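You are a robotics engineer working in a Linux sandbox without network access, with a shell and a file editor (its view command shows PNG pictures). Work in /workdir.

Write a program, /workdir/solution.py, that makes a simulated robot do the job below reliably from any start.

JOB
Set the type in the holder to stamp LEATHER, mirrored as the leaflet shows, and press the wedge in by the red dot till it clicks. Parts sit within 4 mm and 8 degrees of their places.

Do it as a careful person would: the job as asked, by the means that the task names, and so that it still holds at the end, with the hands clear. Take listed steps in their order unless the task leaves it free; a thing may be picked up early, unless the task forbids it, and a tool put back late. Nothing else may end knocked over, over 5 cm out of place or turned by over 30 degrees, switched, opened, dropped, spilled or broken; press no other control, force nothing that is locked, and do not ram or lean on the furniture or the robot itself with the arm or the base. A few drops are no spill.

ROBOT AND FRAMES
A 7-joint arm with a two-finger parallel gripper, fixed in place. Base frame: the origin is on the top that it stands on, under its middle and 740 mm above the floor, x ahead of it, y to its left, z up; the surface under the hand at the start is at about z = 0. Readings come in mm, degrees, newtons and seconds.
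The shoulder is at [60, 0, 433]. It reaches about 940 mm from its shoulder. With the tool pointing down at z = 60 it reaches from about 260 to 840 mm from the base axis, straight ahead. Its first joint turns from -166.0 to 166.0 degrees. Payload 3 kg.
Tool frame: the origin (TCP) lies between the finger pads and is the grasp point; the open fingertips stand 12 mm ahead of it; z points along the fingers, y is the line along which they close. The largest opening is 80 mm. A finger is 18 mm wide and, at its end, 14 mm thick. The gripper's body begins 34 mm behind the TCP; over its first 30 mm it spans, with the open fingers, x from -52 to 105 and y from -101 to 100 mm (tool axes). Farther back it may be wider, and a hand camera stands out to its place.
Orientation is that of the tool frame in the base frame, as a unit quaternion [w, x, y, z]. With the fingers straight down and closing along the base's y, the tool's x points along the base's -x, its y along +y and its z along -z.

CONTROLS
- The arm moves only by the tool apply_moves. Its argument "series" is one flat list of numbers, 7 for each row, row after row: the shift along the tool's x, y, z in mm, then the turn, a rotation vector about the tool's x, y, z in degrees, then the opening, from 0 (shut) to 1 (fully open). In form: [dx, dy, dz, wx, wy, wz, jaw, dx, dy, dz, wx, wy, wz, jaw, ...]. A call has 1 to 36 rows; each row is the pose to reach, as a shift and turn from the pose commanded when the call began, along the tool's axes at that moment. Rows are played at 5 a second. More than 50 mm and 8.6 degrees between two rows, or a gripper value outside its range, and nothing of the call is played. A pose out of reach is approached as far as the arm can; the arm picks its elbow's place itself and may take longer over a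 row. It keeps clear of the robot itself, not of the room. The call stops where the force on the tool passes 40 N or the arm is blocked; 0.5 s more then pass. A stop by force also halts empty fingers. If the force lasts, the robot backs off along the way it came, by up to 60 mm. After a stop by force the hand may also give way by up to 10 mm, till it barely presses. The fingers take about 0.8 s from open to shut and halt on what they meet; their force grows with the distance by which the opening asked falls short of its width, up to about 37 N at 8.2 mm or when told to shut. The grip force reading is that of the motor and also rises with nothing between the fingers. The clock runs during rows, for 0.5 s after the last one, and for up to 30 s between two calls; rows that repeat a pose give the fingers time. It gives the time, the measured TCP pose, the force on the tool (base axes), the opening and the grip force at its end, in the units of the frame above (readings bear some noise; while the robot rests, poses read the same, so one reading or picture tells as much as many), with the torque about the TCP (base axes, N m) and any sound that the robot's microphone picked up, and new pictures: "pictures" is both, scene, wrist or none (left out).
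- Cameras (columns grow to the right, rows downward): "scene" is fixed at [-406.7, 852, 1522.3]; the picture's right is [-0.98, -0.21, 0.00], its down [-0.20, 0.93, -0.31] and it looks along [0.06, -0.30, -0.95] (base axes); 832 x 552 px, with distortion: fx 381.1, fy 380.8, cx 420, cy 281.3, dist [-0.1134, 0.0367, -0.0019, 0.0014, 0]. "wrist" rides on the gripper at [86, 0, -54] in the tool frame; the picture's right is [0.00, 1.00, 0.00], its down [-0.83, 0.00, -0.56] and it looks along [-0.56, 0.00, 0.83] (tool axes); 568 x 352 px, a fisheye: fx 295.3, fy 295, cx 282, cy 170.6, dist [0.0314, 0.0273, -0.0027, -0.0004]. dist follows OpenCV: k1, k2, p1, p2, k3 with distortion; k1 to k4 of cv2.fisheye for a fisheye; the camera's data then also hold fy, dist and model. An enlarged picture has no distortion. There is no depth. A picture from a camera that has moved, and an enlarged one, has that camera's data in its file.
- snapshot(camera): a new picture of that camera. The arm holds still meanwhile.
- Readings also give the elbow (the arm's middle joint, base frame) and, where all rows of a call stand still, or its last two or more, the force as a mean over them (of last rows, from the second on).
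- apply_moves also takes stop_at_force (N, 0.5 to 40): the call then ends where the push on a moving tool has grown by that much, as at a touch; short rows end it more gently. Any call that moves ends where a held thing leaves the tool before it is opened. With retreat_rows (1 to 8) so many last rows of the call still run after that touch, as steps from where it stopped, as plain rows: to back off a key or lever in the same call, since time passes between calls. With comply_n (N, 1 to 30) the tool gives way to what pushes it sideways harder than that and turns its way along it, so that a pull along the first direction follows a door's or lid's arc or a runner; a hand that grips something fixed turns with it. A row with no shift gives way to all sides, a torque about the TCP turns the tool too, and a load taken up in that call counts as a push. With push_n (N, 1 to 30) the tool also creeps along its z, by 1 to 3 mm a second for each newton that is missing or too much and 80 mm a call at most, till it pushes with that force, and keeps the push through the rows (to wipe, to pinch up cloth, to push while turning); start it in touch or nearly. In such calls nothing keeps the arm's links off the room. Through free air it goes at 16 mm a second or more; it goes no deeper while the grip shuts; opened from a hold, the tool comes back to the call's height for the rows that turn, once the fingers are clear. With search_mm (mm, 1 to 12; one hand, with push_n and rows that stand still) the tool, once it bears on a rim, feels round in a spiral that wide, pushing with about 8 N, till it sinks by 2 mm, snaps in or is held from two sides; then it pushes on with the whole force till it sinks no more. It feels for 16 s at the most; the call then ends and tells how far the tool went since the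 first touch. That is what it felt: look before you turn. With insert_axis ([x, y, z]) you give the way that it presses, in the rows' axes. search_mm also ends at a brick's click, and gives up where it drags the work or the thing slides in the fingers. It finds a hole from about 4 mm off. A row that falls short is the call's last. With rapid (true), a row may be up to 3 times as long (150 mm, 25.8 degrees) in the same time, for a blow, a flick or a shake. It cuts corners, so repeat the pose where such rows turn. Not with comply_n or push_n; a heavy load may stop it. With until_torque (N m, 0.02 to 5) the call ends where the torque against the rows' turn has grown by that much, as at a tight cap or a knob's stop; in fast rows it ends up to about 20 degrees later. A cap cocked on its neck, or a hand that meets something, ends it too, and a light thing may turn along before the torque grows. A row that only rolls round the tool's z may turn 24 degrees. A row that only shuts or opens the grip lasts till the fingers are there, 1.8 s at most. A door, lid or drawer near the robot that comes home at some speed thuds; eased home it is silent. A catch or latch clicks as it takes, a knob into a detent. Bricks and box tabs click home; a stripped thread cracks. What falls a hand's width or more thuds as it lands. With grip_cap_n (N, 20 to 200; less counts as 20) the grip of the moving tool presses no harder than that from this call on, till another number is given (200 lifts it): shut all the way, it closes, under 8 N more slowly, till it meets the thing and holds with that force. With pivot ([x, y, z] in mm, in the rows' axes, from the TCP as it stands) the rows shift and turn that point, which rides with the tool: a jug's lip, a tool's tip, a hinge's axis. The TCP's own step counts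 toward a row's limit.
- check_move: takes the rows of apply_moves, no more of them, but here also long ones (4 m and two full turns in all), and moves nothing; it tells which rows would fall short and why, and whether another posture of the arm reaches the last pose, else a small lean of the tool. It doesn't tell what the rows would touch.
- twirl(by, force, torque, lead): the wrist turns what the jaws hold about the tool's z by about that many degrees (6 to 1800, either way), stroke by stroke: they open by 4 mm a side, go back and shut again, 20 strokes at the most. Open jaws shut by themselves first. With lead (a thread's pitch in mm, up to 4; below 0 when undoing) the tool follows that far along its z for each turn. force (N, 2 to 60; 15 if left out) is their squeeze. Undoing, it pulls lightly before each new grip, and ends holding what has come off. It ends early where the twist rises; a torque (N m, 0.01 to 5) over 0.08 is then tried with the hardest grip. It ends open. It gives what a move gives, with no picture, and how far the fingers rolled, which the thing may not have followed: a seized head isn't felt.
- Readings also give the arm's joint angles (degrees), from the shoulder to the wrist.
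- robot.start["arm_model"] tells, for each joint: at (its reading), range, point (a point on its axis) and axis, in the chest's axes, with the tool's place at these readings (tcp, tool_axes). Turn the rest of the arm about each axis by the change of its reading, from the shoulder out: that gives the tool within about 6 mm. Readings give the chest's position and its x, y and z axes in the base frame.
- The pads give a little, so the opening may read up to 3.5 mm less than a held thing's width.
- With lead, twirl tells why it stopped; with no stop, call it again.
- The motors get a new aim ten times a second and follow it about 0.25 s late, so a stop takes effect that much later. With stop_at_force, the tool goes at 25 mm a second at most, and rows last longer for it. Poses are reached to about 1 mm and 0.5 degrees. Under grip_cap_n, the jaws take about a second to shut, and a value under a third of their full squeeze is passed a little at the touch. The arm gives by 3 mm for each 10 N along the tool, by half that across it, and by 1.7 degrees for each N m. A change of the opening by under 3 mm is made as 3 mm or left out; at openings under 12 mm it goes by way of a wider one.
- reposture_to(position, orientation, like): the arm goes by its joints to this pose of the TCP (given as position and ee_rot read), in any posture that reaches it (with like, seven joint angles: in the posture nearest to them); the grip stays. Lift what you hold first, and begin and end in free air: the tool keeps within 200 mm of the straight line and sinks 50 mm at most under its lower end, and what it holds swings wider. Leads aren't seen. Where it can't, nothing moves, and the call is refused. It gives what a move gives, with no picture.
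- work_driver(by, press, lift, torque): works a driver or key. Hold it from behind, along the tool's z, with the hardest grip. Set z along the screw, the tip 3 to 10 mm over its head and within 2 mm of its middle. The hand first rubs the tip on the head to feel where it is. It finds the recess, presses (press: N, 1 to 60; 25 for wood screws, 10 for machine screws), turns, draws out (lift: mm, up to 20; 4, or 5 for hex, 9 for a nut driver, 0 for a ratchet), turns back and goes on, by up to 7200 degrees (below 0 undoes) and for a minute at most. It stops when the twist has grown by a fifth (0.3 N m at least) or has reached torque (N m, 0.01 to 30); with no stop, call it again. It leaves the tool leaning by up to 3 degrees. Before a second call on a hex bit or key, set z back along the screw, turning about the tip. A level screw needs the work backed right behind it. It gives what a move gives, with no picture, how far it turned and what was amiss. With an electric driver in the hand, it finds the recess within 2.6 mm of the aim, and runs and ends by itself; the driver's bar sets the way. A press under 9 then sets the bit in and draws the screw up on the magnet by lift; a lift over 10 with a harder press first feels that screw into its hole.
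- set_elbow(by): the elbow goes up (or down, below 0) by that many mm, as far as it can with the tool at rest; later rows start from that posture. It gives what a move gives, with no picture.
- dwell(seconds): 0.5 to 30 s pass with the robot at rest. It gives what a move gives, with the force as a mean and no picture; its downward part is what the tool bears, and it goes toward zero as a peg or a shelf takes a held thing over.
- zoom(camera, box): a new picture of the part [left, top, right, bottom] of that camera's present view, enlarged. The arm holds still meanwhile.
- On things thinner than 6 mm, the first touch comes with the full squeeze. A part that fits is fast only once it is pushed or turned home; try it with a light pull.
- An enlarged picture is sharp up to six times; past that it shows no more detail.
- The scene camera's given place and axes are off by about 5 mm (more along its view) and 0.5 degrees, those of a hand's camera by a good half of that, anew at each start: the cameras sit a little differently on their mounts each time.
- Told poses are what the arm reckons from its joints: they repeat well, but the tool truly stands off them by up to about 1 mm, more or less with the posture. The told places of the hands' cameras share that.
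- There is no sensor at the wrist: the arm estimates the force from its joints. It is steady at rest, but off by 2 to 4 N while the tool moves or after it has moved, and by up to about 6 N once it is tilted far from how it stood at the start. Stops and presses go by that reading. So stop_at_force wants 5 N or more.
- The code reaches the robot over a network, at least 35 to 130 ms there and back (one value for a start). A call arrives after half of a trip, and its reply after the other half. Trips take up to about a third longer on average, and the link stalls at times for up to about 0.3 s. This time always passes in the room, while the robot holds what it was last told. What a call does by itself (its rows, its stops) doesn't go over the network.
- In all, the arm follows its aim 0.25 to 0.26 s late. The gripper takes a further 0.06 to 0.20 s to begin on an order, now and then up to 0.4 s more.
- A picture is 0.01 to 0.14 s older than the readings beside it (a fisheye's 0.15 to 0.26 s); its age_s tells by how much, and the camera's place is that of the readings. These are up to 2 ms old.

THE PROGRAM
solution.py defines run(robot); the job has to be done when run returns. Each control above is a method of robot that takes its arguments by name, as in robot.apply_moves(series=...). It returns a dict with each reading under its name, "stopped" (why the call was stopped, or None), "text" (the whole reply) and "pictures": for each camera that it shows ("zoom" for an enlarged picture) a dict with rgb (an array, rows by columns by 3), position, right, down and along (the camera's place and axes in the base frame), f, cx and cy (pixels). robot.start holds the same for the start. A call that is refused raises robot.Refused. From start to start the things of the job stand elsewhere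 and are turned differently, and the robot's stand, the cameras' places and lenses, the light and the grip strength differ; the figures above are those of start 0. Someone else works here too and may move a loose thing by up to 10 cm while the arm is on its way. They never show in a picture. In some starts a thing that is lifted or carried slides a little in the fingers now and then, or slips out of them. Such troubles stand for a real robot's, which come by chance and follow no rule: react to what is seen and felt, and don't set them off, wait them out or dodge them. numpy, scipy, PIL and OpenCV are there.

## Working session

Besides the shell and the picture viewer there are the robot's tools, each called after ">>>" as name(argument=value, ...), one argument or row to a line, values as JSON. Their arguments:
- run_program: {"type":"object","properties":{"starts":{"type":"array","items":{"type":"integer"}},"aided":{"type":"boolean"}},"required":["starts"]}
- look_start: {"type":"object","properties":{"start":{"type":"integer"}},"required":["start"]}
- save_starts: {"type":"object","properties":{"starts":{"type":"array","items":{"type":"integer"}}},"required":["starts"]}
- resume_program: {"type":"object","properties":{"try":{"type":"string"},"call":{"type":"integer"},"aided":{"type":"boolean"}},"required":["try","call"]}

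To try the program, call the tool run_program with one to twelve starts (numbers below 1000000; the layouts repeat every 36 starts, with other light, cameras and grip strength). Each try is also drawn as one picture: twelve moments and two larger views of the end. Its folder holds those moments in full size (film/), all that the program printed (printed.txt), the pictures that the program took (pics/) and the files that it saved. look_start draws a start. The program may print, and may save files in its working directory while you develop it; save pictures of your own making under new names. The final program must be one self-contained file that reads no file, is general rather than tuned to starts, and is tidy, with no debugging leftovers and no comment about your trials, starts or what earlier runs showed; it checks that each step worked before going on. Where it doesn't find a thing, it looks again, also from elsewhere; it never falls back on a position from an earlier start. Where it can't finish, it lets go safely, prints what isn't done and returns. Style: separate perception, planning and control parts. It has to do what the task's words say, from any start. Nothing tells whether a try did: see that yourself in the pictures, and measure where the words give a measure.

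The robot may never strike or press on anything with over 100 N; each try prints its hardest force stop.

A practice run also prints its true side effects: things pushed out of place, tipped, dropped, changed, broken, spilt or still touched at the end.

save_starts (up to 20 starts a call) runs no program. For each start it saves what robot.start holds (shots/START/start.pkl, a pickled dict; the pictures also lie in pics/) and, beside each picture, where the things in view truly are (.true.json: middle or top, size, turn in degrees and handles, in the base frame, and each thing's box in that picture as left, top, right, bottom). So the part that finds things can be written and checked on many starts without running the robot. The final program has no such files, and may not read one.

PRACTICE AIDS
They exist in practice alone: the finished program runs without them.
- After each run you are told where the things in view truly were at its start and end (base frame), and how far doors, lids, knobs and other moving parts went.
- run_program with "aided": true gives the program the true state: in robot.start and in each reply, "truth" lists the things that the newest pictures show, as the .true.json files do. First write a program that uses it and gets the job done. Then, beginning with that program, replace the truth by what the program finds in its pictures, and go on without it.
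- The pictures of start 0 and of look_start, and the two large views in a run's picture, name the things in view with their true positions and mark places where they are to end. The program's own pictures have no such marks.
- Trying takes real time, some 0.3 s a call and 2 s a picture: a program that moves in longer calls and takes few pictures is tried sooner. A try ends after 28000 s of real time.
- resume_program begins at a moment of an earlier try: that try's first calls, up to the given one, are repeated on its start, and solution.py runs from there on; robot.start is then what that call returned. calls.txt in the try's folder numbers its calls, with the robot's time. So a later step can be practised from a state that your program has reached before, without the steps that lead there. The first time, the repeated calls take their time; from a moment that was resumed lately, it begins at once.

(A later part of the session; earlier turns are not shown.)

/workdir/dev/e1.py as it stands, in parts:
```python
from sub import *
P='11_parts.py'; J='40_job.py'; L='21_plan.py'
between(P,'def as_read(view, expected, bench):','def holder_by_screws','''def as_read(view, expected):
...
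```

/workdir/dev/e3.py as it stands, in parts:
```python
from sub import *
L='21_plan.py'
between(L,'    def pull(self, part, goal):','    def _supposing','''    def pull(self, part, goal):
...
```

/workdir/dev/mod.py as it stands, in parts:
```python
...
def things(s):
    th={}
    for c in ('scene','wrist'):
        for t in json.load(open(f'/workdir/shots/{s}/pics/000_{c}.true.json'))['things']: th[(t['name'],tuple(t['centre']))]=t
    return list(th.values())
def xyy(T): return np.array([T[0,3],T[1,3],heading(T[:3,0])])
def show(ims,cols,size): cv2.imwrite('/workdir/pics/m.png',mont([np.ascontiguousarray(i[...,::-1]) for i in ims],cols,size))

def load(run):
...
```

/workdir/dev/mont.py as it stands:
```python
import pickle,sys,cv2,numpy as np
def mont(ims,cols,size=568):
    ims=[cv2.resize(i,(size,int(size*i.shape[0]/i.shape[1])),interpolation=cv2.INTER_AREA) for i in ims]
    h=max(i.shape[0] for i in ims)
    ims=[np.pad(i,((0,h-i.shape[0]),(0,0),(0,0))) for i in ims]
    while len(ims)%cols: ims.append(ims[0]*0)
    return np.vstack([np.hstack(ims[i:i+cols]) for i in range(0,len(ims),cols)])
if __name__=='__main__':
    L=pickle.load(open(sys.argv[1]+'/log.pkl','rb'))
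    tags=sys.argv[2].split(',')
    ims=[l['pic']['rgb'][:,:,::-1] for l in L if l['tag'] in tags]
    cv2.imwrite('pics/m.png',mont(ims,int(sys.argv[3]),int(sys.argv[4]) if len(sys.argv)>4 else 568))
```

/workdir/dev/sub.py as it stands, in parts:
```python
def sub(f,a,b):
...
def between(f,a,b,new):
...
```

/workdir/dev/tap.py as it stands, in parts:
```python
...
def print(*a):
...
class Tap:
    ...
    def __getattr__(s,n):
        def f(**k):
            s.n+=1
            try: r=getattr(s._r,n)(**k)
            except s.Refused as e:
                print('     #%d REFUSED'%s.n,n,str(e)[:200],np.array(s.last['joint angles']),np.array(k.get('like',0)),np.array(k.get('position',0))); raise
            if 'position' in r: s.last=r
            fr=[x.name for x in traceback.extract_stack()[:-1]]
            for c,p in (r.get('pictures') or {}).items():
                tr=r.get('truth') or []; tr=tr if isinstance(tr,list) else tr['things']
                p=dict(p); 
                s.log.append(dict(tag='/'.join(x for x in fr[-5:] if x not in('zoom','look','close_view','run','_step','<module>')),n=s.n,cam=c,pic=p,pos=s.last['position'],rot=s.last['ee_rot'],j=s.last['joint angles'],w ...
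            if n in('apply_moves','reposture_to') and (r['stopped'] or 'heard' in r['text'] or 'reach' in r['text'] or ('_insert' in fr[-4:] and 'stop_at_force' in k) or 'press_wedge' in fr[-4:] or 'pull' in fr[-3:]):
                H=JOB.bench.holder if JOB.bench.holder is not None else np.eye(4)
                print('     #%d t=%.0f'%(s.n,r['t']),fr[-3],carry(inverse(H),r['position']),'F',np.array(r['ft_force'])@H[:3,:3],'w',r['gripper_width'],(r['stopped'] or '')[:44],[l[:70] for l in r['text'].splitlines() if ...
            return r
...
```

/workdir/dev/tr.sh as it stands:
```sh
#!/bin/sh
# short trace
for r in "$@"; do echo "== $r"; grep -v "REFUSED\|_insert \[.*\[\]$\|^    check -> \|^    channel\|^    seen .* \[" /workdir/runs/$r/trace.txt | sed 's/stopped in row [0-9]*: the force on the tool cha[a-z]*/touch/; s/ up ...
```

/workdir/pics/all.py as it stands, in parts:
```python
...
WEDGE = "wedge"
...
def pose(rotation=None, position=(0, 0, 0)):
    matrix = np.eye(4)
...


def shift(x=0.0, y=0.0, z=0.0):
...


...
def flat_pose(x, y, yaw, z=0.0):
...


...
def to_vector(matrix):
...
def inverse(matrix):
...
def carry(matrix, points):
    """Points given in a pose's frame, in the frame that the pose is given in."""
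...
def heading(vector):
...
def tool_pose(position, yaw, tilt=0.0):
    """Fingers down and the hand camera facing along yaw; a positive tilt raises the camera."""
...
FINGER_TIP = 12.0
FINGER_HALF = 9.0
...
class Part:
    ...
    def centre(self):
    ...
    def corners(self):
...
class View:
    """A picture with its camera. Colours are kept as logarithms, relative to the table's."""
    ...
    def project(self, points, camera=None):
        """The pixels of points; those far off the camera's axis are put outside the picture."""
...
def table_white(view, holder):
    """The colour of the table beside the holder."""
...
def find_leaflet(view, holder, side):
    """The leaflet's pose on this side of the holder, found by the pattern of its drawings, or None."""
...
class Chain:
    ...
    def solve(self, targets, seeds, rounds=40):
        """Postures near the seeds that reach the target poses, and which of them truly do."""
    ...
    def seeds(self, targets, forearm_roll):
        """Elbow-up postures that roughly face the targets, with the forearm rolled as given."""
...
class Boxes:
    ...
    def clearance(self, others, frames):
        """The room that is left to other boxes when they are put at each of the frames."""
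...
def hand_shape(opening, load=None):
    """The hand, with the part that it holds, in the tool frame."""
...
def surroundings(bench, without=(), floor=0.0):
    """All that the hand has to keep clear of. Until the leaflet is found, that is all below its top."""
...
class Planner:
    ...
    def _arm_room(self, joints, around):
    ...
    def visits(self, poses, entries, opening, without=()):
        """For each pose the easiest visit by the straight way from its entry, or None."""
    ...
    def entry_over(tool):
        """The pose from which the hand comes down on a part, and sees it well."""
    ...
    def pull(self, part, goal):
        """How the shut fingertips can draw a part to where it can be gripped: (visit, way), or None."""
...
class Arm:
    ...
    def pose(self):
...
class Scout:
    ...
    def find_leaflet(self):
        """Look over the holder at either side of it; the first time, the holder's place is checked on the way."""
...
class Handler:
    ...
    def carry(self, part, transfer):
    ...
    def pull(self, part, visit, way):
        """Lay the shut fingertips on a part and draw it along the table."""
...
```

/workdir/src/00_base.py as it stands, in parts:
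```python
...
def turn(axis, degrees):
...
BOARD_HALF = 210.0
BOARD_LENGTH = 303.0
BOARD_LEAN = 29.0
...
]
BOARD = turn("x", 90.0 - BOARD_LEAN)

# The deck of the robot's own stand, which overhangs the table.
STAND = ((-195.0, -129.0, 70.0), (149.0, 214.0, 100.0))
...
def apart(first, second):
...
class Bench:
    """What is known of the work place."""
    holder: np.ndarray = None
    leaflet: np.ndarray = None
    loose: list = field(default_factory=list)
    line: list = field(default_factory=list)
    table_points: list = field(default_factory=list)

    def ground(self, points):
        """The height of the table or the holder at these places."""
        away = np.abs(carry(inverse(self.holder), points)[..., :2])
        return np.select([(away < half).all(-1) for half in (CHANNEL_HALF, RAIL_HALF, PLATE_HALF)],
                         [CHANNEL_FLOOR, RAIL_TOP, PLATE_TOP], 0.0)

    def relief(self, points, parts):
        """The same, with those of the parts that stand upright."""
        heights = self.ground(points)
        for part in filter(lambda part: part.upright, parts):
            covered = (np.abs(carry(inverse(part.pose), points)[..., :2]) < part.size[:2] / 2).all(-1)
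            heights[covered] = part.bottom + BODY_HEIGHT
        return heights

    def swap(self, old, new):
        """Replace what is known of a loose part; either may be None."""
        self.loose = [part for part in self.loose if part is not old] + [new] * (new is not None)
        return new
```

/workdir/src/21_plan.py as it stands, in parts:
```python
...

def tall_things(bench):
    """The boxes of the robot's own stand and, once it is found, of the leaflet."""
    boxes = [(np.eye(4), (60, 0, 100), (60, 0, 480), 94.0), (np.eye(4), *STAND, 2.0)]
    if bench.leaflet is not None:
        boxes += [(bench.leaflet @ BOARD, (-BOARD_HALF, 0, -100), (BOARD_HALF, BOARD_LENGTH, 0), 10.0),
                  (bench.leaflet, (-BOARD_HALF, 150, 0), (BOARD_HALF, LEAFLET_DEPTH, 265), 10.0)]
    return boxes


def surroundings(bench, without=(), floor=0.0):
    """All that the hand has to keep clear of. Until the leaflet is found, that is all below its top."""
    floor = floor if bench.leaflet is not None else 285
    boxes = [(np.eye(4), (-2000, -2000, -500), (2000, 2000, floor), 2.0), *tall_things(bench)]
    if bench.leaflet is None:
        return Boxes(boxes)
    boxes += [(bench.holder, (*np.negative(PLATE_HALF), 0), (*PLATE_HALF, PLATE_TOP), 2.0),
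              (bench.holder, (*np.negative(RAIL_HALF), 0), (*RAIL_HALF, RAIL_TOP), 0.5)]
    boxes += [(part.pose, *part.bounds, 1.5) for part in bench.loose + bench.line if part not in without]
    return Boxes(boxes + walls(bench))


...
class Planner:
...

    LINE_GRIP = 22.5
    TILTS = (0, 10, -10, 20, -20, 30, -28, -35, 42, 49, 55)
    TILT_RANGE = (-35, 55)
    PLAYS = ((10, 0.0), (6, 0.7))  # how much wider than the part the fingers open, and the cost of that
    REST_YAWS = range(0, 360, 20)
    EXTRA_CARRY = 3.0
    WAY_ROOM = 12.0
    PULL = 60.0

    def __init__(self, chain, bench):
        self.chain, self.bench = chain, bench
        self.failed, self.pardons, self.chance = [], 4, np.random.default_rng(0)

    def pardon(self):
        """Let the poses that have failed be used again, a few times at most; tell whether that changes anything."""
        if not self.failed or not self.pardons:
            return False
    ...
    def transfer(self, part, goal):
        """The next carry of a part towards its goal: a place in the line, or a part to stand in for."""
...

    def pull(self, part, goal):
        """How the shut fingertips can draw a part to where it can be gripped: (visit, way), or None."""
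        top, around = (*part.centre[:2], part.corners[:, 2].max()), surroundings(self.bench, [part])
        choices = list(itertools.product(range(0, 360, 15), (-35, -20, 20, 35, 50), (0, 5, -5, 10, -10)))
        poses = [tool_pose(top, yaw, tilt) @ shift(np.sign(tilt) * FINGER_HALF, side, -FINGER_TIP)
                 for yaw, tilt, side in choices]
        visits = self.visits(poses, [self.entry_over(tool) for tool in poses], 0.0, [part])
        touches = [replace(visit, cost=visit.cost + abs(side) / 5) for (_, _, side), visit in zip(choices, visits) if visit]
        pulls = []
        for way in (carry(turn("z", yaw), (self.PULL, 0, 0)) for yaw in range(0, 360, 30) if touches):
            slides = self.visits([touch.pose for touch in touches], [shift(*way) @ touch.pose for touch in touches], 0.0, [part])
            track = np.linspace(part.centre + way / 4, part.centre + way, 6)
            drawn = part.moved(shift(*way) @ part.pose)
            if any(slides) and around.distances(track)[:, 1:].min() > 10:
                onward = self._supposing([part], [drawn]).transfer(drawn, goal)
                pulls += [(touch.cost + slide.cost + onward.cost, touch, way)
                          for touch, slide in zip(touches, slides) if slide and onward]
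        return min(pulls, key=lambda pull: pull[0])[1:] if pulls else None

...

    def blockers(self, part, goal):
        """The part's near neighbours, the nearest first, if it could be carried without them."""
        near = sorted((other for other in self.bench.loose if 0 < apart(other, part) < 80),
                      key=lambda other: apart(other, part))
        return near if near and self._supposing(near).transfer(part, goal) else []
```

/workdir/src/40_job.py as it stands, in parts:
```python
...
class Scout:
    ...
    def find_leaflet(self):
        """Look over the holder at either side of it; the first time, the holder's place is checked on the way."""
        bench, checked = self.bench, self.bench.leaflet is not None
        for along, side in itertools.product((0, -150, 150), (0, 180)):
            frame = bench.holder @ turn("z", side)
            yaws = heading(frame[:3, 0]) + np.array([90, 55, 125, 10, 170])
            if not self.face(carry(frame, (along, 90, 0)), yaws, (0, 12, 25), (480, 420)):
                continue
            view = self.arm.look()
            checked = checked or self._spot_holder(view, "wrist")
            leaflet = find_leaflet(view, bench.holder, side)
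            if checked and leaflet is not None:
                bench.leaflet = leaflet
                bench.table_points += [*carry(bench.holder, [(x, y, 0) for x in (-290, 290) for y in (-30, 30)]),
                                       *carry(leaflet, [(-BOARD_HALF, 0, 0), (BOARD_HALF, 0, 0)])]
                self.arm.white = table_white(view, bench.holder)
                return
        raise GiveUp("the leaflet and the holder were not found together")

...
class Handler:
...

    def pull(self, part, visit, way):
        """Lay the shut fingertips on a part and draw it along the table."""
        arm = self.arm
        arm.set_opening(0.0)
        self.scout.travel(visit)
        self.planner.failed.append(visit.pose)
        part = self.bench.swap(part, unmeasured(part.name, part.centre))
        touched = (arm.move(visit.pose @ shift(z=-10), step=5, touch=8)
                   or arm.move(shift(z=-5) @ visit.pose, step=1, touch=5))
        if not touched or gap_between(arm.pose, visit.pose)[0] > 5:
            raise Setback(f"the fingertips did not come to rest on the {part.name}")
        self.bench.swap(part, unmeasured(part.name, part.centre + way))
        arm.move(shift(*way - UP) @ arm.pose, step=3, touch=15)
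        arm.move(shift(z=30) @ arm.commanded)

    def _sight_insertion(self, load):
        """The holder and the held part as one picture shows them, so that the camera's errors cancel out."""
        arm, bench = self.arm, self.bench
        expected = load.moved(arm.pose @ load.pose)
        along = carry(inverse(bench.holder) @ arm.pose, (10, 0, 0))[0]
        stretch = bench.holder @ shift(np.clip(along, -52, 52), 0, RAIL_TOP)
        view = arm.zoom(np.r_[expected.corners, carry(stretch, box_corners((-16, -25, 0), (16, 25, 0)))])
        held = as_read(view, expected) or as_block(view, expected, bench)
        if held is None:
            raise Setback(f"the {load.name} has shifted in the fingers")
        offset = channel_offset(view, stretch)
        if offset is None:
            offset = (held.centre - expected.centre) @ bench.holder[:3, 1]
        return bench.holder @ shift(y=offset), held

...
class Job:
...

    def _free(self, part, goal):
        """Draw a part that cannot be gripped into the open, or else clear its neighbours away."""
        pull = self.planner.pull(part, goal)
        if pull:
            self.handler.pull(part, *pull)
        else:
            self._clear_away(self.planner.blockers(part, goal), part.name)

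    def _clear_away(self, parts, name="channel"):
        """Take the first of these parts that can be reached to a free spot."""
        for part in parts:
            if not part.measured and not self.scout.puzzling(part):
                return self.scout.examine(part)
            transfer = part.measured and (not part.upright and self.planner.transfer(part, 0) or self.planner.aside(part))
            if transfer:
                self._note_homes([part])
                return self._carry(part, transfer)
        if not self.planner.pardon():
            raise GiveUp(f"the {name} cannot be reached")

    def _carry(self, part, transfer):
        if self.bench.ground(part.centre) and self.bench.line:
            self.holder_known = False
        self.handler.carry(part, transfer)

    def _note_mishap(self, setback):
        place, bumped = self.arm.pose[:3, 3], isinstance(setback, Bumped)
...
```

>>> run_program(
  starts=[103,67],
)

```text
start 103: the program ran to its end; ended at 616 s after 411 calls; force stops 0; side effects: none; picture: runs/030_start103/film.png
truly, at the start (base frame, mm): letter l type middle [276.0, -3.0, 12.0], turned -147.0 degrees; letter e type middle [517.0, 35.0, 12.0], turned 151.0 degrees; letter a type middle [703.0, 74.0, 12.0], turned -91.0 degrees; letter t type middle [418.0, -196.0, 12.0], turned 68.0 degrees; letter h type middle [892.0, -61.0, 12.0], turned -128.0 degrees; letter e type middle [676.0, -97.0, 12.0], turned -85.0 degrees; letter r type middle [209.0, -150.0, 12.0], turned 32.0 degrees; locking wedge middle [793.0, 158.0, 8.0], turned -94.0 degrees; letter f type middle [225.0, -75.0, 12.0], turned -3.0 degrees
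truly, at the end (base frame, mm): letter l type middle [528.0, -55.0, 36.0], turned 0.0 degrees; letter e type middle [515.0, -55.0, 36.0], turned 0.0 degrees; letter a type middle [500.0, -55.0, 36.0], turned 0.0 degrees; letter t type middle [485.0, -55.0, 36.0], turned 0.0 degrees; letter h type middle [470.0, -55.0, 36.0], turned 180.0 degrees; letter e type middle [455.0, -55.0, 36.0], turned 0.0 degrees; letter r type middle [441.0, -55.0, 36.0], turned 0.0 degrees; locking wedge middle [793.0, 158.0, 8.0], turned -94.0 degrees; letter p type middle [655.0, -5.0, 12.0], turned 5.0 degrees; letter k type middle [725.0, -75.0, 12.0], turned -6.0 degrees; stamp leaflet middle [548.0, 208.0, 133.0], turned 2.0 degrees
Not finished: the wedge cannot be reached. Left to do: set the wedge, press the wedge home.
calls 411 pics 102 t 615.5 cpu 71 setbacks 5 slips 4 refusals 0

start 67: the program ran to its end; ended at 382 s after 257 calls; force stops 0; side effects: none; picture: runs/030_start67/film.png
truly, at the start (base frame, mm): letter l type middle [276.0, -3.0, 12.0], turned -147.0 degrees; letter e type middle [517.0, 35.0, 12.0], turned 151.0 degrees; letter a type middle [703.0, 74.0, 12.0], turned -91.0 degrees; letter t type middle [418.0, -196.0, 12.0], turned 68.0 degrees; letter e type middle [676.0, -97.0, 12.0], turned -85.0 degrees; letter r type middle [209.0, -150.0, 12.0], turned 32.0 degrees; stamp leaflet middle [548.0, 208.0, 133.0], turned 2.0 degrees; letter p type middle [655.0, -5.0, 12.0], turned 5.0 degrees
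truly, at the end (base frame, mm): letter r type middle [440.0, -55.0, 36.0], turned 0.0 degrees; locking wedge middle [793.0, 158.0, 8.0], turned -94.0 degrees; stamp leaflet middle [548.0, 208.0, 133.0], turned 2.0 degrees
Not finished: the wedge cannot be reached. Left to do: set the wedge, press the wedge home.
calls 257 pics 62 t 381.6 cpu 27 setbacks 1 slips 0 refusals 0
```

```bash
cd /workdir/dev; W=170 ./tr.sh 030_start103 | tail -8;  W=170 ./tr.sh 030_start67 | tail -8; grep calibrate ../runs/030*/trace.txt; cat > t25.py <<'E'
from mod import *
for run in ('029_start103','030_start103','030_start67'):
    d=load(run); self=pl=d['planner']; b=d['full']; part=E=[p for p in b.loose if p.name==WEDGE][0]
    print(run,E.centre,E.up,E.doubtful,carry(inverse(b.leaflet),E.centre),heading(b.leaflet[:3,0]))
    around=surroundings(b,[E]); top = (*part.centre[:2], part.corners[:, 2].max())
    for yaw,tilt,side in ((270,50,10),(285,50,10),(300,50,10),(315,50,10),(330,50,10),(135,-35,-10),(150,-35,-10),(120,-35,-10)):
        T=tool_pose(top, yaw, tilt) @ shift(np.sign(tilt) * FINGER_HALF, side, -FINGER_TIP)
        P=np.array([T,pl.entry_over(T)]); r=around.clearance(hand_shape(0.0),P)
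        j,ok=pl.chain.solve(P,pl.chain.seeds(P,0))
        print('  ',yaw,tilt,side,r.round(1),ok,pl._arm_room(j,around).round(1),j[0].round(),pl.visits(T,P[1],0.0,[E])[0] is not None)
    print(pl.pull(E,7) is not None)
E
python3 t25.py
```

```text
 #397 t=599 pull [327.3 149.6 58.9] F [-1.3 2.9 -1.9] w 0.0 []
#398 t=600 examine wedge[793 98 8]?
 scan -> +wedge[794 156 10]? -wedge
#402 t=604 examine wedge[794 156 10]?
 scan -> +wedge[793 158 10]? -wedge
 examine -> +wedge[793 158 8] up[1 0 0] yaw86 -wedge
Not finished: the wedge cannot be reached. Left to do: set the wedge, press the wedge home.
calls 411 pics 102 t 615.5 cpu 71 setbacks 5 slips 4 refusals 0
#219 t=330 carry R[ 415 -189 11] yaw-40 LINE tilt -0->-0 cost 1.2 to [439.5 -54.3 46.5]
 scan -> +R[ 415 -189 11] yaw-40
 read_line -> [0, 1, 2, 3, 4, 5, 6] of 7
#244 t=360 examine wedge[794 157 10]?
 scan -> +wedge[794 158 10]? -wedge
 examine -> +wedge[794 158 8] up[1 0 0] yaw86 -wedge
Not finished: the wedge cannot be reached. Left to do: set the wedge, press the wedge home.
calls 257 pics 62 t 381.6 cpu 27 setbacks 1 slips 0 refusals 0
../runs/030_start103/trace.txt:    calibrate -> holder [474.9 -55.6] -0.4 leaflet [549.5 209.2] 2 mount [ 0.9  0.1  1.4  0.  -0.1 -0.1] t=27
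../runs/030_start67/trace.txt:    calibrate -> holder [475.5 -54.4] -0.1 leaflet [549.6 206.9] 2 mount [ 1.3 -0.4  3.6 -0.2  0.  -0. ] t=30
029_start103 [793.43 157.32   8.  ] [1. 0. 0.] False [242.11  36.5    8.  ] 1.8923938115977075
   270 50 10 [ 0.5 25. ] [ True  True] [25. 25.] [-15.  89.  36.  50.  16.  54.  69.] True
   285 50 10 [ 7.4 25. ] [False False] [25. 25.] [-7. 94. 36. 22.  9. 78. 65.] False
   300 50 10 [ 9.9 25. ] [False False] [25. 25.] [-13.  86.  35.  42.   5.  77.  56.] False
   315 50 10 [11.3 25. ] [False False] [25. 25.] [-9. 85. 29. 40.  4. 86. 47.] False
   330 50 10 [10.2 25. ] [False False] [25. 25.] [-5. 84. 23. 41.  3. 91. 37.] False
   135 -35 -10 [ 5.4 25. ] [False False] [25. 25.] [  -2.   84.   21.   38.    3.   80. -132.] False
   150 -35 -10 [ 7.5 25. ] [False False] [25. 25.] [   1.   84.   17.   38.    2.   84. -144.] False
   120 -35 -10 [ 1.2 25. ] [False False] [25. 25.] [  -5.   86.   25.   38.    4.   73. -121.] False
True
030_start103 [793.05 157.55   8.  ] [1. 0. 0.] False [241.66  36.53   8.  ] 1.9720981487327844
   270 50 10 [ 0.4 25. ] [ True  True] [25. 25.] [-15.  88.  36.  50.  16.  54.  69.] False
   285 50 10 [ 7. 25.] [False False] [25. 25.] [-7. 94. 37. 21.  9. 78. 65.] False
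   300 50 10 [ 9.4 25. ] [False False] [25. 25.] [-13.  86.  35.  42.   5.  77.  56.] False
   315 50 10 [10.8 25. ] [False False] [25. 25.] [-9. 85. 29. 40.  4. 86. 47.] False
   330 50 10 [ 9.7 25. ] [False False] [25. 25.] [-5. 84. 23. 41.  3. 91. 37.] False
   135 -35 -10 [ 5.1 25. ] [False False] [25. 25.] [  -3.   84.   21.   38.    3.   80. -132.] False
   150 -35 -10 [ 7. 25.] [False False] [25. 25.] [   1.   84.   17.   38.    2.   84. -144.] False
   120 -35 -10 [ 0.9 25. ] [False False] [25. 25.] [  -5.   86.   25.   38.    4.   73. -121.] False
False
030_start67 [793.81 158.19   8.  ] [1. 0. 0.] False [242.29  38.81   8.  ] 2.1228512534883017
   270 50 10 [-1.8 20.2] [ True  True] [25. 25.] [-15.  89.  36.  49.  16.  55.  69.] False
   285 50 10 [ 7.5 25. ] [False False] [25. 25.] [-7. 94. 32. 25. 14. 77. 64.] False
   300 50 10 [10. 25.] [False False] [25. 25.] [-12.  86.  35.  42.   4.  77.  56.] False
   315 50 10 [11.5 25. ] [False False] [25. 25.] [-9. 85. 29. 40.  4. 86. 47.] False
   330 50 10 [10.4 25. ] [False False] [25. 25.] [-5. 84. 23. 40.  3. 91. 37.] False
   135 -35 -10 [ 3.9 25. ] [False False] [25. 25.] [  -2.   84.   22.   37.    3.   80. -132.] False
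   150 -35 -10 [ 6.7 25. ] [False False] [25. 25.] [   1.   84.   17.   38.    2.   84. -144.] False
   120 -35 -10 [ 0.3 25. ] [False False] [25. 25.] [  -5.   86.   26.   37.    4.   73. -121.] False
False
```

```bash
cd /workdir/dev; grep -B2 -A12 " pull wedge" ../runs/030_start103/trace.txt | cut -c1-260; grep -n "pull" ../runs/030_start103/trace.txt | wc -l; tail -40 ../runs/030_start103/calls.txt | head -30 | tr '\n' ';'
```

```text
    scan -> +wedge[793 158  10]? -wedge
    examine -> +wedge[793 157   8] up[1 0 0] yaw86 -wedge
#322 t=429 pull wedge[793 157   8] up[1 0 0] yaw86 tilt 50 way [ -0. -60.   0.]
     #323 t=440 pull [311.6 179.7  80.4] F [-0.1  1.6  0.2] w 0.0  []
     #326 t=445 pull [327.3 203.5  37.2] F [-0.2  1.2 -0.7] w 0.0  []
     #327 t=448 pull [327.7 208.7  30.7] F [-2.1  0.8  0.4] w 0.0 stopped in row 13: the force on the tool cha []
     #328 t=453 pull [328.5 148.8  28.6] F [-1.4  2.2 -2.1] w 0.0  []
     #329 t=454 pull [328.  149.4  58.1] F [-2.6  4.4 -0.8] w 0.0  []
#330 t=455 examine wedge[793  97   8]?
    scan -> +wedge[794 156  10]? -wedge
#334 t=459 examine wedge[794 156  10]?
    scan -> +wedge[793 157  10]? -wedge
    examine -> +wedge[793 157   8] up[1 0 0] yaw86 -wedge
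#343 t=469 pull wedge[793 157   8] up[1 0 0] yaw86 tilt 50 way [ -0. -60.   0.]
     #346 t=484 pull [326.7 204.1  37.2] F [-1.1  1.9 -0.8] w 0.0  []
     #347 t=487 pull [328.1 209.5  30.7] F [-1.9  2.2  0. ] w 0.0 stopped in row 12: the force on the tool cha []
     #348 t=492 pull [328.4 149.5  29.5] F [-2.1  2.8 -1.5] w 0.0  []
     #349 t=492 pull [328.  149.7  58.9] F [-2.8  2.  -1.1] w 0.0  []
#350 t=493 examine wedge[793  97   8]?
    scan -> +wedge[794 156  10]? -wedge
#354 t=498 examine wedge[794 156  10]?
    scan -> +wedge[793 157  10]? -wedge
    examine -> +wedge[793 157   8] up[1 0 0] yaw86 -wedge
#371 t=531 pull wedge[793 157   8] up[1 0 0] yaw86 tilt 50 way [ -0. -60.   0.]
     #374 t=552 pull [326.7 204.2  37.5] F [-0.2  2.6 -0.2] w 0.0  []
     #375 t=555 pull [327.4 208.9  30.9] F [-0.6  1.9 -0.6] w 0.0 stopped in row 13: the force on the tool cha []
     #376 t=560 pull [328.  149.   29.4] F [-2.   1.8 -0.8] w 0.0  []
     #377 t=560 pull [327.8 149.8  59.3] F [-1.8  2.1  0.1] w 0.0  []
#378 t=561 examine wedge[793  97   8]?
    scan -> +wedge[794 156  10]? -wedge
#382 t=566 examine wedge[794 156  10]?
    scan -> +wedge[793 157  10]? -wedge
    examine -> +wedge[793 158   8] up[1 0 0] yaw86 -wedge
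#391 t=576 pull wedge[793 158   8] up[1 0 0] yaw86 tilt 50 way [ -0. -60.   0.]
     #394 t=591 pull [326.3 204.2  36.6] F [-1.5  2.6 -0.5] w 0.0  []
     #395 t=594 pull [327.1 209.8  30.8] F [-1.7  2.3  0.9] w 0.0 stopped in row 12: the force on the tool cha []
     #396 t=598 pull [326.9 149.5  29.2] F [-2.   2.6 -1.1] w 0.0  []
     #397 t=599 pull [327.3 149.6  58.9] F [-1.3  2.9 -1.9] w 0.0  []
#398 t=600 examine wedge[793  98   8]?
    scan -> +wedge[794 156  10]? -wedge
#402 t=604 examine wedge[794 156  10]?
    scan -> +wedge[793 158  10]? -wedge
    examine -> +wedge[793 158   8] up[1 0 0] yaw86 -wedge
Not finished: the wedge cannot be reached. Left to do: set the wedge, press the wedge home.
calls 411 pics 102 t 615.5 cpu 71 setbacks 5 slips 4 refusals 0
21
372 545.7 s reposture_to;373 549.0 s reposture_to;374 551.8 s apply_moves;375 555.0 s apply_moves;376 559.5 s apply_moves;377 560.5 s apply_moves;378 561.4 s apply_moves;379 563.6 s reposture_to;380 564.6 s reposture_to;381 565.6 s dwell;382 565.7 s snapshot;383 567.4 s reposture_to;384 568.6 s reposture_to;385 569.7 s dwell;386 569.7 s snapshot;387 569.8 s zoom;388 571.3 s reposture_to;389 574.9 s reposture_to;390 576.0 s dwell;391 576.0 s zoom;392 584.9 s reposture_to;393 588.1 s reposture_to;394 590.8 s apply_moves;395 593.8 s apply_moves;396 598.3 s apply_moves;397 599.3 s apply_moves;398 600.3 s apply_moves;399 601.8 s reposture_to;400 603.5 s reposture_to;401 604.5 s dwell;
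```

```bash
cd /workdir/dev; cat > t31.py <<'E'
from mod import *
import os,re
for run in sorted(os.listdir('/workdir/runs')):
    if run[:3] not in('027','028','029','030'): continue
    s=int(run.split('start')[1]); lf=[t for t in things(s%36) if 'leaf' in t['name']]
    if not lf: continue
    T=flat_pose(*lf[0]['centre'][:2],lf[0]['yaw'])@shift(0,-96.5)
    d=load(run); es=[e for e in d['log'] if 'find_leaflet' in e['tag'] and e['cam']=='wrist']
    side=0 if carry(inverse(d['holder']),T[:3,3])[1]>0 else 180
    v=View(es[-1]['pic'],d['mount'],0.0); L=find_leaflet(v,d['holder'],side)
    err=lambda L:None if L is None else to_vector(inverse(T)@L)[[0,1,5]].round(1)
    print(run,err(d['leaflet']),err(L),carry(inverse(T),v.eye).round())
E
python3 t31.py
```

```text
027_start101 [-1.4  7.9  0.8] [1.3 5.1 0.6] [ -97. -394.  395.]
027_start102 [1.1 9.  0.2] [0.9 2.4 0.4] [   4. -393.  395.]
027_start103 [1.9 1.8 0. ] [1.6 1.3 0.2] [ -88. -341.  397.]
027_start104 [ 6.5  7.2 -0.2] [ 1.2  1.6 -0.2] [ -20. -317.  398.]
027_start106 [-1.5 -2.   1. ] [-0.9 -0.2  0.7] [ -42. -336.  400.]
027_start108 [ 0.7 -0.5 -0.2] [ 1.1  0.4 -0.2] [  97. -115.  473.]
027_start110 [0.2 0.1 0.2] [-0.7  1.9  0.4] [   7. -359.  396.]
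028_start103 [ 1.5  0.8 -0. ] [ 1.3 -0.4  0.2] [ -87. -341.  397.]
028_start108 [ 0.7 -0.2 -0.3] [ 0.7  0.8 -0.2] [  96. -115.  474.]
028_start112 [ 4.6 -6.3  0.7] [-0.6 -1.3  0.2] [ -28. -361.  401.]
028_start113 [ 4.6 -3.4  0. ] [ 1.1 -2.1 -0.1] [  55. -312.  399.]
028_start114 [-4.7 -5.6  0.9] [-4.4  0.6  0.2] [-168. -332.  403.]
028_start115 [-0.9  1.7 -0.6] [-2.7  0.9 -0.5] [  49. -370.  401.]
028_start116 [-2.4  1.8 -0.7] [-1.1  1.1 -0.1] [ -20. -351.  395.]
028_start118 [ 3.3 -3.   2.1] [1.4 0.5 1.5] [ -91. -333.  402.]
028_start119 [-0.9 12.  -0.9] [-0.8  1.2  0.5] [-109. -285.  392.]
028_start121 [-6.1  1.4 -0.6] [-1.9 -0.8 -0.4] [ 138. -309.  396.]
029_start103 [ 1.3  1.2 -0.1] [0.9 0.6 0.1] [ -87. -342.  397.]
029_start108 [ 0.7 -0.3 -0.3] [ 0.   0.6 -0.2] [  97. -115.  473.]
029_start36 [ 0.6 -0.1  0.1] [ 0.6 -0.   0.1] [  97. -121.  479.]
030_start103 [ 1.5  1.1 -0. ] [1.4 0.3 0.3] [ -87. -341.  397.]
030_start67 [ 1.7 -1.2  0.1] [-0.5 -1.1  0.2] [ -91. -344.  395.]
```

```bash
cd /workdir/dev; cat > e4.py <<'E'
from sub import *
B='00_base.py'; L='21_plan.py'; J='40_job.py'
between(L,'    def pull(self, part, goal):',None,'''    def blockers(self, part, goal):
        """The part's near neighbours, the nearest first, if it could be carried without them."""
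        near = sorted((other for other in self.bench.loose if 0 < apart(other, part) < 80),
                      key=lambda other: apart(other, part))
        supposed = copy.copy(self)
        supposed.bench = replace(self.bench, loose=[other for other in self.bench.loose if other not in near])
        return near if near and supposed.transfer(part, goal) else []


''')
sub(L,'    PULL = 60.0\n','')
sub(L,'def tall_things(bench):','def tall_things(bench, margin=WIDE_BERTH):')
sub(L,'(BOARD_HALF, BOARD_LENGTH, 0), 10.0)','(BOARD_HALF, BOARD_LENGTH, 0), margin)')
sub(L,'LEAFLET_DEPTH, 265), 10.0)','LEAFLET_DEPTH, 265), margin)')
sub(L,'2.0), *tall_things(bench)]','2.0), *tall_things(bench, bench.berth)]')
sub(B,'''BOARD = turn("x", 90.0 - BOARD_LEAN)
''','''BOARD = turn("x", 90.0 - BOARD_LEAN)
WIDE_BERTH, NARROW_BERTH = 10.0, 2.0  # how far the hand keeps from it as a rule, and at the least
''')
sub(B,'''    leaflet: np.ndarray = None
''','''    leaflet: np.ndarray = None
    berth: float = WIDE_BERTH
''')
between(J,'    def pull(self, part, visit, way):','    def _sight_insertion','')
between(J,'    def _free(self, part, goal):','    def _clear_away','''    def _free(self, part, goal):
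        """For a part that is shut in, measure the leaflet anew and go closer to it; or clear its neighbours away."""
        if self.bench.berth == WIDE_BERTH:
            self.scout.find_leaflet()
            self.bench.berth = NARROW_BERTH
        else:
            self._clear_away(self.planner.blockers(part, goal), part.name)

''')
sub(J,'''        self.handler.carry(part, transfer)
''','''        self.handler.carry(part, transfer)
        self.bench.berth = WIDE_BERTH
''')
sub(J,'self.arm.white = table_white(view, bench.holder)','self.arm.white += table_white(view, bench.holder)')
E
python3 e4.py; sed -i "/^trace(Handler,'pull'/d; s/ or 'pull' in fr\[-3:\]//" tap.py; cat > t30.py <<'E'
from mod import *
for run in ('029_start103','030_start103','030_start67'):
  d=load(run); self=pl=d['planner']; b=d['full']; part=E=[p for p in b.loose if p.name==WEDGE][0]; pl.failed=[]
  L=b.leaflet; b.berth=2.0
  for m in (-2,0,2,4,6):
    b.leaflet=L@shift(m); t0=time.time(); t=pl.transfer(E,7)
    D=lambda T:'tilt %.0f yaw %.0f %s'%(np.degrees(np.arctan2(T[2,0],-T[2,2])),heading(-T[:3,0]),T[:3,3])
    print(m,t and (D(t.pick.pose),'%.1f %.1f'%(t.cost,t.grasp.cost),t.opening),'%.1f'%(time.time()-t0))
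E
python3 t30.py; cd ..; dev/mk.sh; grep -n "Bench(" dev/mod.py
```

```text
22:    d['bench']=Bench(d['holder'],d['leaflet'])
24:        d['full']=Bench(d['holder'],d['leaflet'],[Part(**p) for p in d['loose']],[Part(**p) for p in d['line']],d['table_points']); d['planner']=Planner(Chain(d['start']),d['full']); d['planner'].failed=d['failed']Traceback (most recent call last):
  File "/workdir/dev/t30.py", line 3, in <module>
    d=load(run); self=pl=d['planner']; b=d['full']; part=E=[p for p in b.loose if p.name==WEDGE][0]; pl.failed=[]
                                                           ~~~~~~~~~~~~~~~~~~~~~~~~~~~~~~~~~~~~~^^^
IndexError: list index out of range
```

```bash
cd /workdir/dev; sed -i "s/Bench(d\['holder'\],d\['leaflet'\],\[/Bench(d['holder'],d['leaflet'],10.0,[/" mod.py; python3 t30.py
```

```text
-2 ('tilt 50 yaw -83 [795.27 141.41  21.43]', '21.8 7.5', np.float64(32.0)) 2.2
0 ('tilt 50 yaw -83 [795.27 141.41  21.43]', '22.5 7.5', np.float64(28.0)) 2.2
2 ('tilt -20 yaw 139 [798.25 148.27  23.03]', '23.9 11.2', np.float64(38.0)) 2.4
4 ('tilt -20 yaw 139 [801.22 145.31  22.84]', '24.5 12.4', np.float64(42.0)) 2.3
6 ('tilt -20 yaw 139 [801.22 145.31  22.84]', '25.1 12.4', np.float64(38.0)) 2.1
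-2 ('tilt -20 yaw 111 [798.07 144.46  23.12]', '22.4 9.1', np.float64(36.0)) 2.6
0 ('tilt -20 yaw 140 [798.09 148.62  23.03]', '23.3 11.2', np.float64(42.0)) 2.4
2 ('tilt -20 yaw 140 [798.09 148.62  23.03]', '23.4 11.2', np.float64(42.0)) 2.5
4 ('tilt -20 yaw 140 [801.13 145.74  22.84]', '24.6 12.4', np.float64(42.0)) 2.3
6 ('tilt -20 yaw 140 [801.13 145.74  22.84]', '25.1 12.4', np.float64(38.0)) 2.2
-2 ('tilt -20 yaw 140 [798.85 149.26  23.03]', '23.3 11.2', np.float64(42.0)) 2.3
0 ('tilt -20 yaw 140 [798.85 149.26  23.03]', '23.3 11.2', np.float64(42.0)) 2.6
2 ('tilt -20 yaw 140 [801.89 146.38  22.84]', '24.5 12.4', np.float64(42.0)) 2.3
4 ('tilt -20 yaw 140 [801.89 146.38  22.84]', '24.5 12.4', np.float64(42.0)) 2.1
6 ('tilt -20 yaw 140 [801.89 146.38  22.84]', '25.1 12.4', np.float64(38.0)) 2.1
```

>>> run_program(
  starts=[103,67],
)

```text
start 103: the program ran to its end; ended at 490 s after 331 calls; force stops 0; side effects: none; picture: runs/031_start103/film.png
truly, at the start (base frame, mm): letter l type middle [276.0, -3.0, 12.0], turned -147.0 degrees; letter e type middle [517.0, 35.0, 12.0], turned 151.0 degrees; letter a type middle [703.0, 74.0, 12.0], turned -91.0 degrees; letter t type middle [418.0, -196.0, 12.0], turned 68.0 degrees; letter h type middle [892.0, -61.0, 12.0], turned -128.0 degrees; letter e type middle [676.0, -97.0, 12.0], turned -85.0 degrees; letter r type middle [209.0, -150.0, 12.0], turned 32.0 degrees; locking wedge middle [793.0, 158.0, 8.0], turned -94.0 degrees; letter f type middle [225.0, -75.0, 12.0], turned -3.0 degrees
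truly, at the end (base frame, mm): letter l type middle [528.0, -55.0, 36.0], turned 0.0 degrees; letter e type middle [455.0, -55.0, 36.0], turned 0.0 degrees; letter a type middle [500.0, -55.0, 36.0], turned 0.0 degrees; letter t type middle [485.0, -55.0, 36.0], turned 0.0 degrees; letter h type middle [470.0, -55.0, 36.0], turned 180.0 degrees; letter e type middle [515.0, -55.0, 36.0], turned 0.0 degrees; letter r type middle [441.0, -55.0, 36.0], turned 0.0 degrees; locking wedge middle [791.0, 163.0, 8.0], turned -83.0 degrees; letter p type middle [655.0, -5.0, 12.0], turned 5.0 degrees; stamp leaflet middle [548.0, 208.0, 133.0], turned 2.0 degrees; letter k type middle [725.0, -75.0, 12.0], turned -6.0 degrees
Not finished: the wedge cannot be reached. Left to do: set the wedge, press the wedge home.
calls 331 pics 85 t 490.3 cpu 55 setbacks 2 slips 1 refusals 1

start 67: the program ran to its end; ended at 431 s after 278 calls; force stops 0; side effects: none; picture: runs/031_start67/film.png
truly, at the start (base frame, mm): letter l type middle [276.0, -3.0, 12.0], turned -147.0 degrees; letter e type middle [517.0, 35.0, 12.0], turned 151.0 degrees; letter a type middle [703.0, 74.0, 12.0], turned -91.0 degrees; letter t type middle [418.0, -196.0, 12.0], turned 68.0 degrees; letter e type middle [676.0, -97.0, 12.0], turned -85.0 degrees; letter r type middle [209.0, -150.0, 12.0], turned 32.0 degrees; stamp leaflet middle [548.0, 208.0, 133.0], turned 2.0 degrees; letter p type middle [655.0, -5.0, 12.0], turned 5.0 degrees
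truly, at the end (base frame, mm): letter l type middle [528.0, -55.0, 36.0], turned 0.0 degrees; letter e type middle [515.0, -55.0, 36.0], turned 0.0 degrees; letter a type middle [500.0, -55.0, 36.0], turned 0.0 degrees; letter t type middle [485.0, -55.0, 36.0], turned 0.0 degrees; letter h type middle [470.0, -55.0, 36.0], turned 180.0 degrees; letter e type middle [455.0, -55.0, 36.0], turned 0.0 degrees; letter r type middle [441.0, -55.0, 36.0], turned 0.0 degrees; locking wedge middle [792.0, 161.0, 8.0], turned -99.0 degrees; letter p type middle [655.0, -5.0, 12.0], turned 5.0 degrees; stamp leaflet middle [548.0, 208.0, 133.0], turned 2.0 degrees; letter k type middle [725.0, -75.0, 12.0], turned -6.0 degrees
Not finished: the wedge cannot be reached. Left to do: set the wedge, press the wedge home.
calls 278 pics 67 t 430.7 cpu 43 setbacks 1 slips 0 refusals 0
```

```bash
cd /workdir/dev; W=170 ./tr.sh 031_start103 | tail -16;  W=170 ./tr.sh 031_start67 | tail -16; python3 -c "
from mod import *
for r in ('031_start103','031_start67'):
    d=load(r)
    print([(e['n'],e['tag'][-22:]) for e in d['log'][-14:]])
"
```

```text
 seen E None
#247 t=344 carry R[ 208 -151 12] yaw32 table tilt -0->-0 cost 7.8 to [ 399.3 -175.3 16.1]
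 #261 t=372 _set_down [ -75. -120.3 16.3] F [ 0.6 -0.2 -1.2] w 14.8 touch []
#263 t=375 carry R[ 399 -175 11] yaw-40 LINE tilt -0->-0 cost 1.2 to [439. -55.5 46.5]
 scan -> +R[ 399 -175 11] yaw-40
 read_line -> [0, 1, 2, 3, 4, 5, 6] of 7
#288 t=405 examine wedge[794 155 10]?
 scan -> +wedge[793 157 10]? -wedge
 examine -> +wedge[793 157 8] up[1 0 0] yaw86 -wedge
#304 t=442 carry wedge[793 157 8] up[1 0 0] yaw86 table tilt 50->50 cost 22.5 to [ 400.1 -178. 21.4]
Trying again: the wedge was not gripped as planned.
#315 t=460 examine wedge[793 157 8]?
 scan -> +wedge[791 162 10]?
 examine -> +wedge[791 162 8] up[1 0 0] yaw96 -wedge
Not finished: the wedge cannot be reached. Left to do: set the wedge, press the wedge home.
calls 331 pics 85 t 490.3 cpu 55 setbacks 2 slips 1 refusals 1
#177 t=260 carry E[677 -97 12] yaw-84 LINE tilt -0->-0 cost 1.8 to [452.9 -54.5 46.5]
#199 t=293 carry R[ 209 -150 12] yaw32 table tilt -0->-0 cost 7.8 to [ 415.3 -189.5 16.1]
 #212 t=319 _set_down [ -59.7 -135.3 16.5] F [0.2 0.9 1.6] w 14.4 touch []
#214 t=322 carry R[ 415 -189 11] yaw-40 LINE tilt -0->-0 cost 1.2 to [439.4 -54.5 46.5]
 scan -> +R[ 415 -189 11] yaw-40
 read_line -> [0, 1, 2, 3, 4, 5, 6] of 7
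#239 t=353 examine wedge[794 157 10]?
 scan -> +wedge[794 158 10]? -wedge
 examine -> +wedge[794 158 8] up[1 0 0] yaw86 -wedge
#251 t=373 carry wedge[794 158 8] up[1 0 0] yaw86 table tilt -20->-20 cost 23.3 to [ 424.5 -192.9 23.3]
Trying again: the wedge was not gripped as planned.
#261 t=392 examine wedge[794 158 8]?
 scan -> +wedge[793 161 10]?
 examine -> +wedge[793 161 8] up[1 0 0] yaw82 -wedge
Not finished: the wedge cannot be reached. Left to do: set the wedge, press the wedge home.
calls 278 pics 67 t 430.7 cpu 43 setbacks 1 slips 0 refusals 0
[(287, 'iew_holder/w/read_line'), (288, 'review_holder/w/scan'), (292, 'w/examine/w/scan'), (293, '_fetch/w/examine'), (297, '_fetch/w/examine'), (301, '_fetch/w/examine'), (304, 'tch/_free/find_leaflet'), (308, 'w/check/w/scan'), (309, '_pick/w/check'), (318, 'w/examine/w/scan'), (319, '_fetch/w/examine'), (323, '_fetch/w/examine'), (327, '_fetch/w/examine'), (331, '_fetch/w/examine')]
[(235, 'carry/_deliver/_insert'), (238, 'iew_holder/w/read_line'), (239, 'review_holder/w/scan'), (243, 'w/examine/w/scan'), (244, '_fetch/w/examine'), (248, '_fetch/w/examine'), (251, 'tch/_free/find_leaflet'), (255, 'w/check/w/scan'), (256, '_pick/w/check'), (265, 'w/examine/w/scan'), (266, '_fetch/w/examine'), (270, '_fetch/w/examine'), (274, '_fetch/w/examine'), (278, '_fetch/w/examine')]
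```

```bash
cd /workdir/dev; cat > t32.py <<'E'
from mod import *
d=load('031_start103'); ims=[]
for n in (308,304):
    e=d['by'][n]; v=d['view'](n); T=pose(Rotation.from_quat(np.roll(e['rot'],-1)).as_matrix(),e['pos']); w=e['w']/2; S=4
    im=cv2.resize(np.uint8(255*(v.rgb/255)**0.6),None,fx=S,fy=S,interpolation=cv2.INTER_CUBIC)
    P=lambda p:tuple(map(int,(v.project(carry(T,p))+0.5)*S))
    for z in range(12,-35,-1):
        if z in(12,0,-10,-20,-30,-34):
            for k in (0,14,20,26): cv2.circle(im,P((9,w+k,z)),3,(0,255,0),-1)
            cv2.putText(im,str(z),P((9,w+29,z)),0,0.6,(255,255,0),2)
    ims.append(im[700:,600:1900]); print(w)
cv2.imwrite('/workdir/pics/m.png',np.vstack(ims)[...,::-1])
E
python3 t32.py
```

```text
13.7
13.7
```

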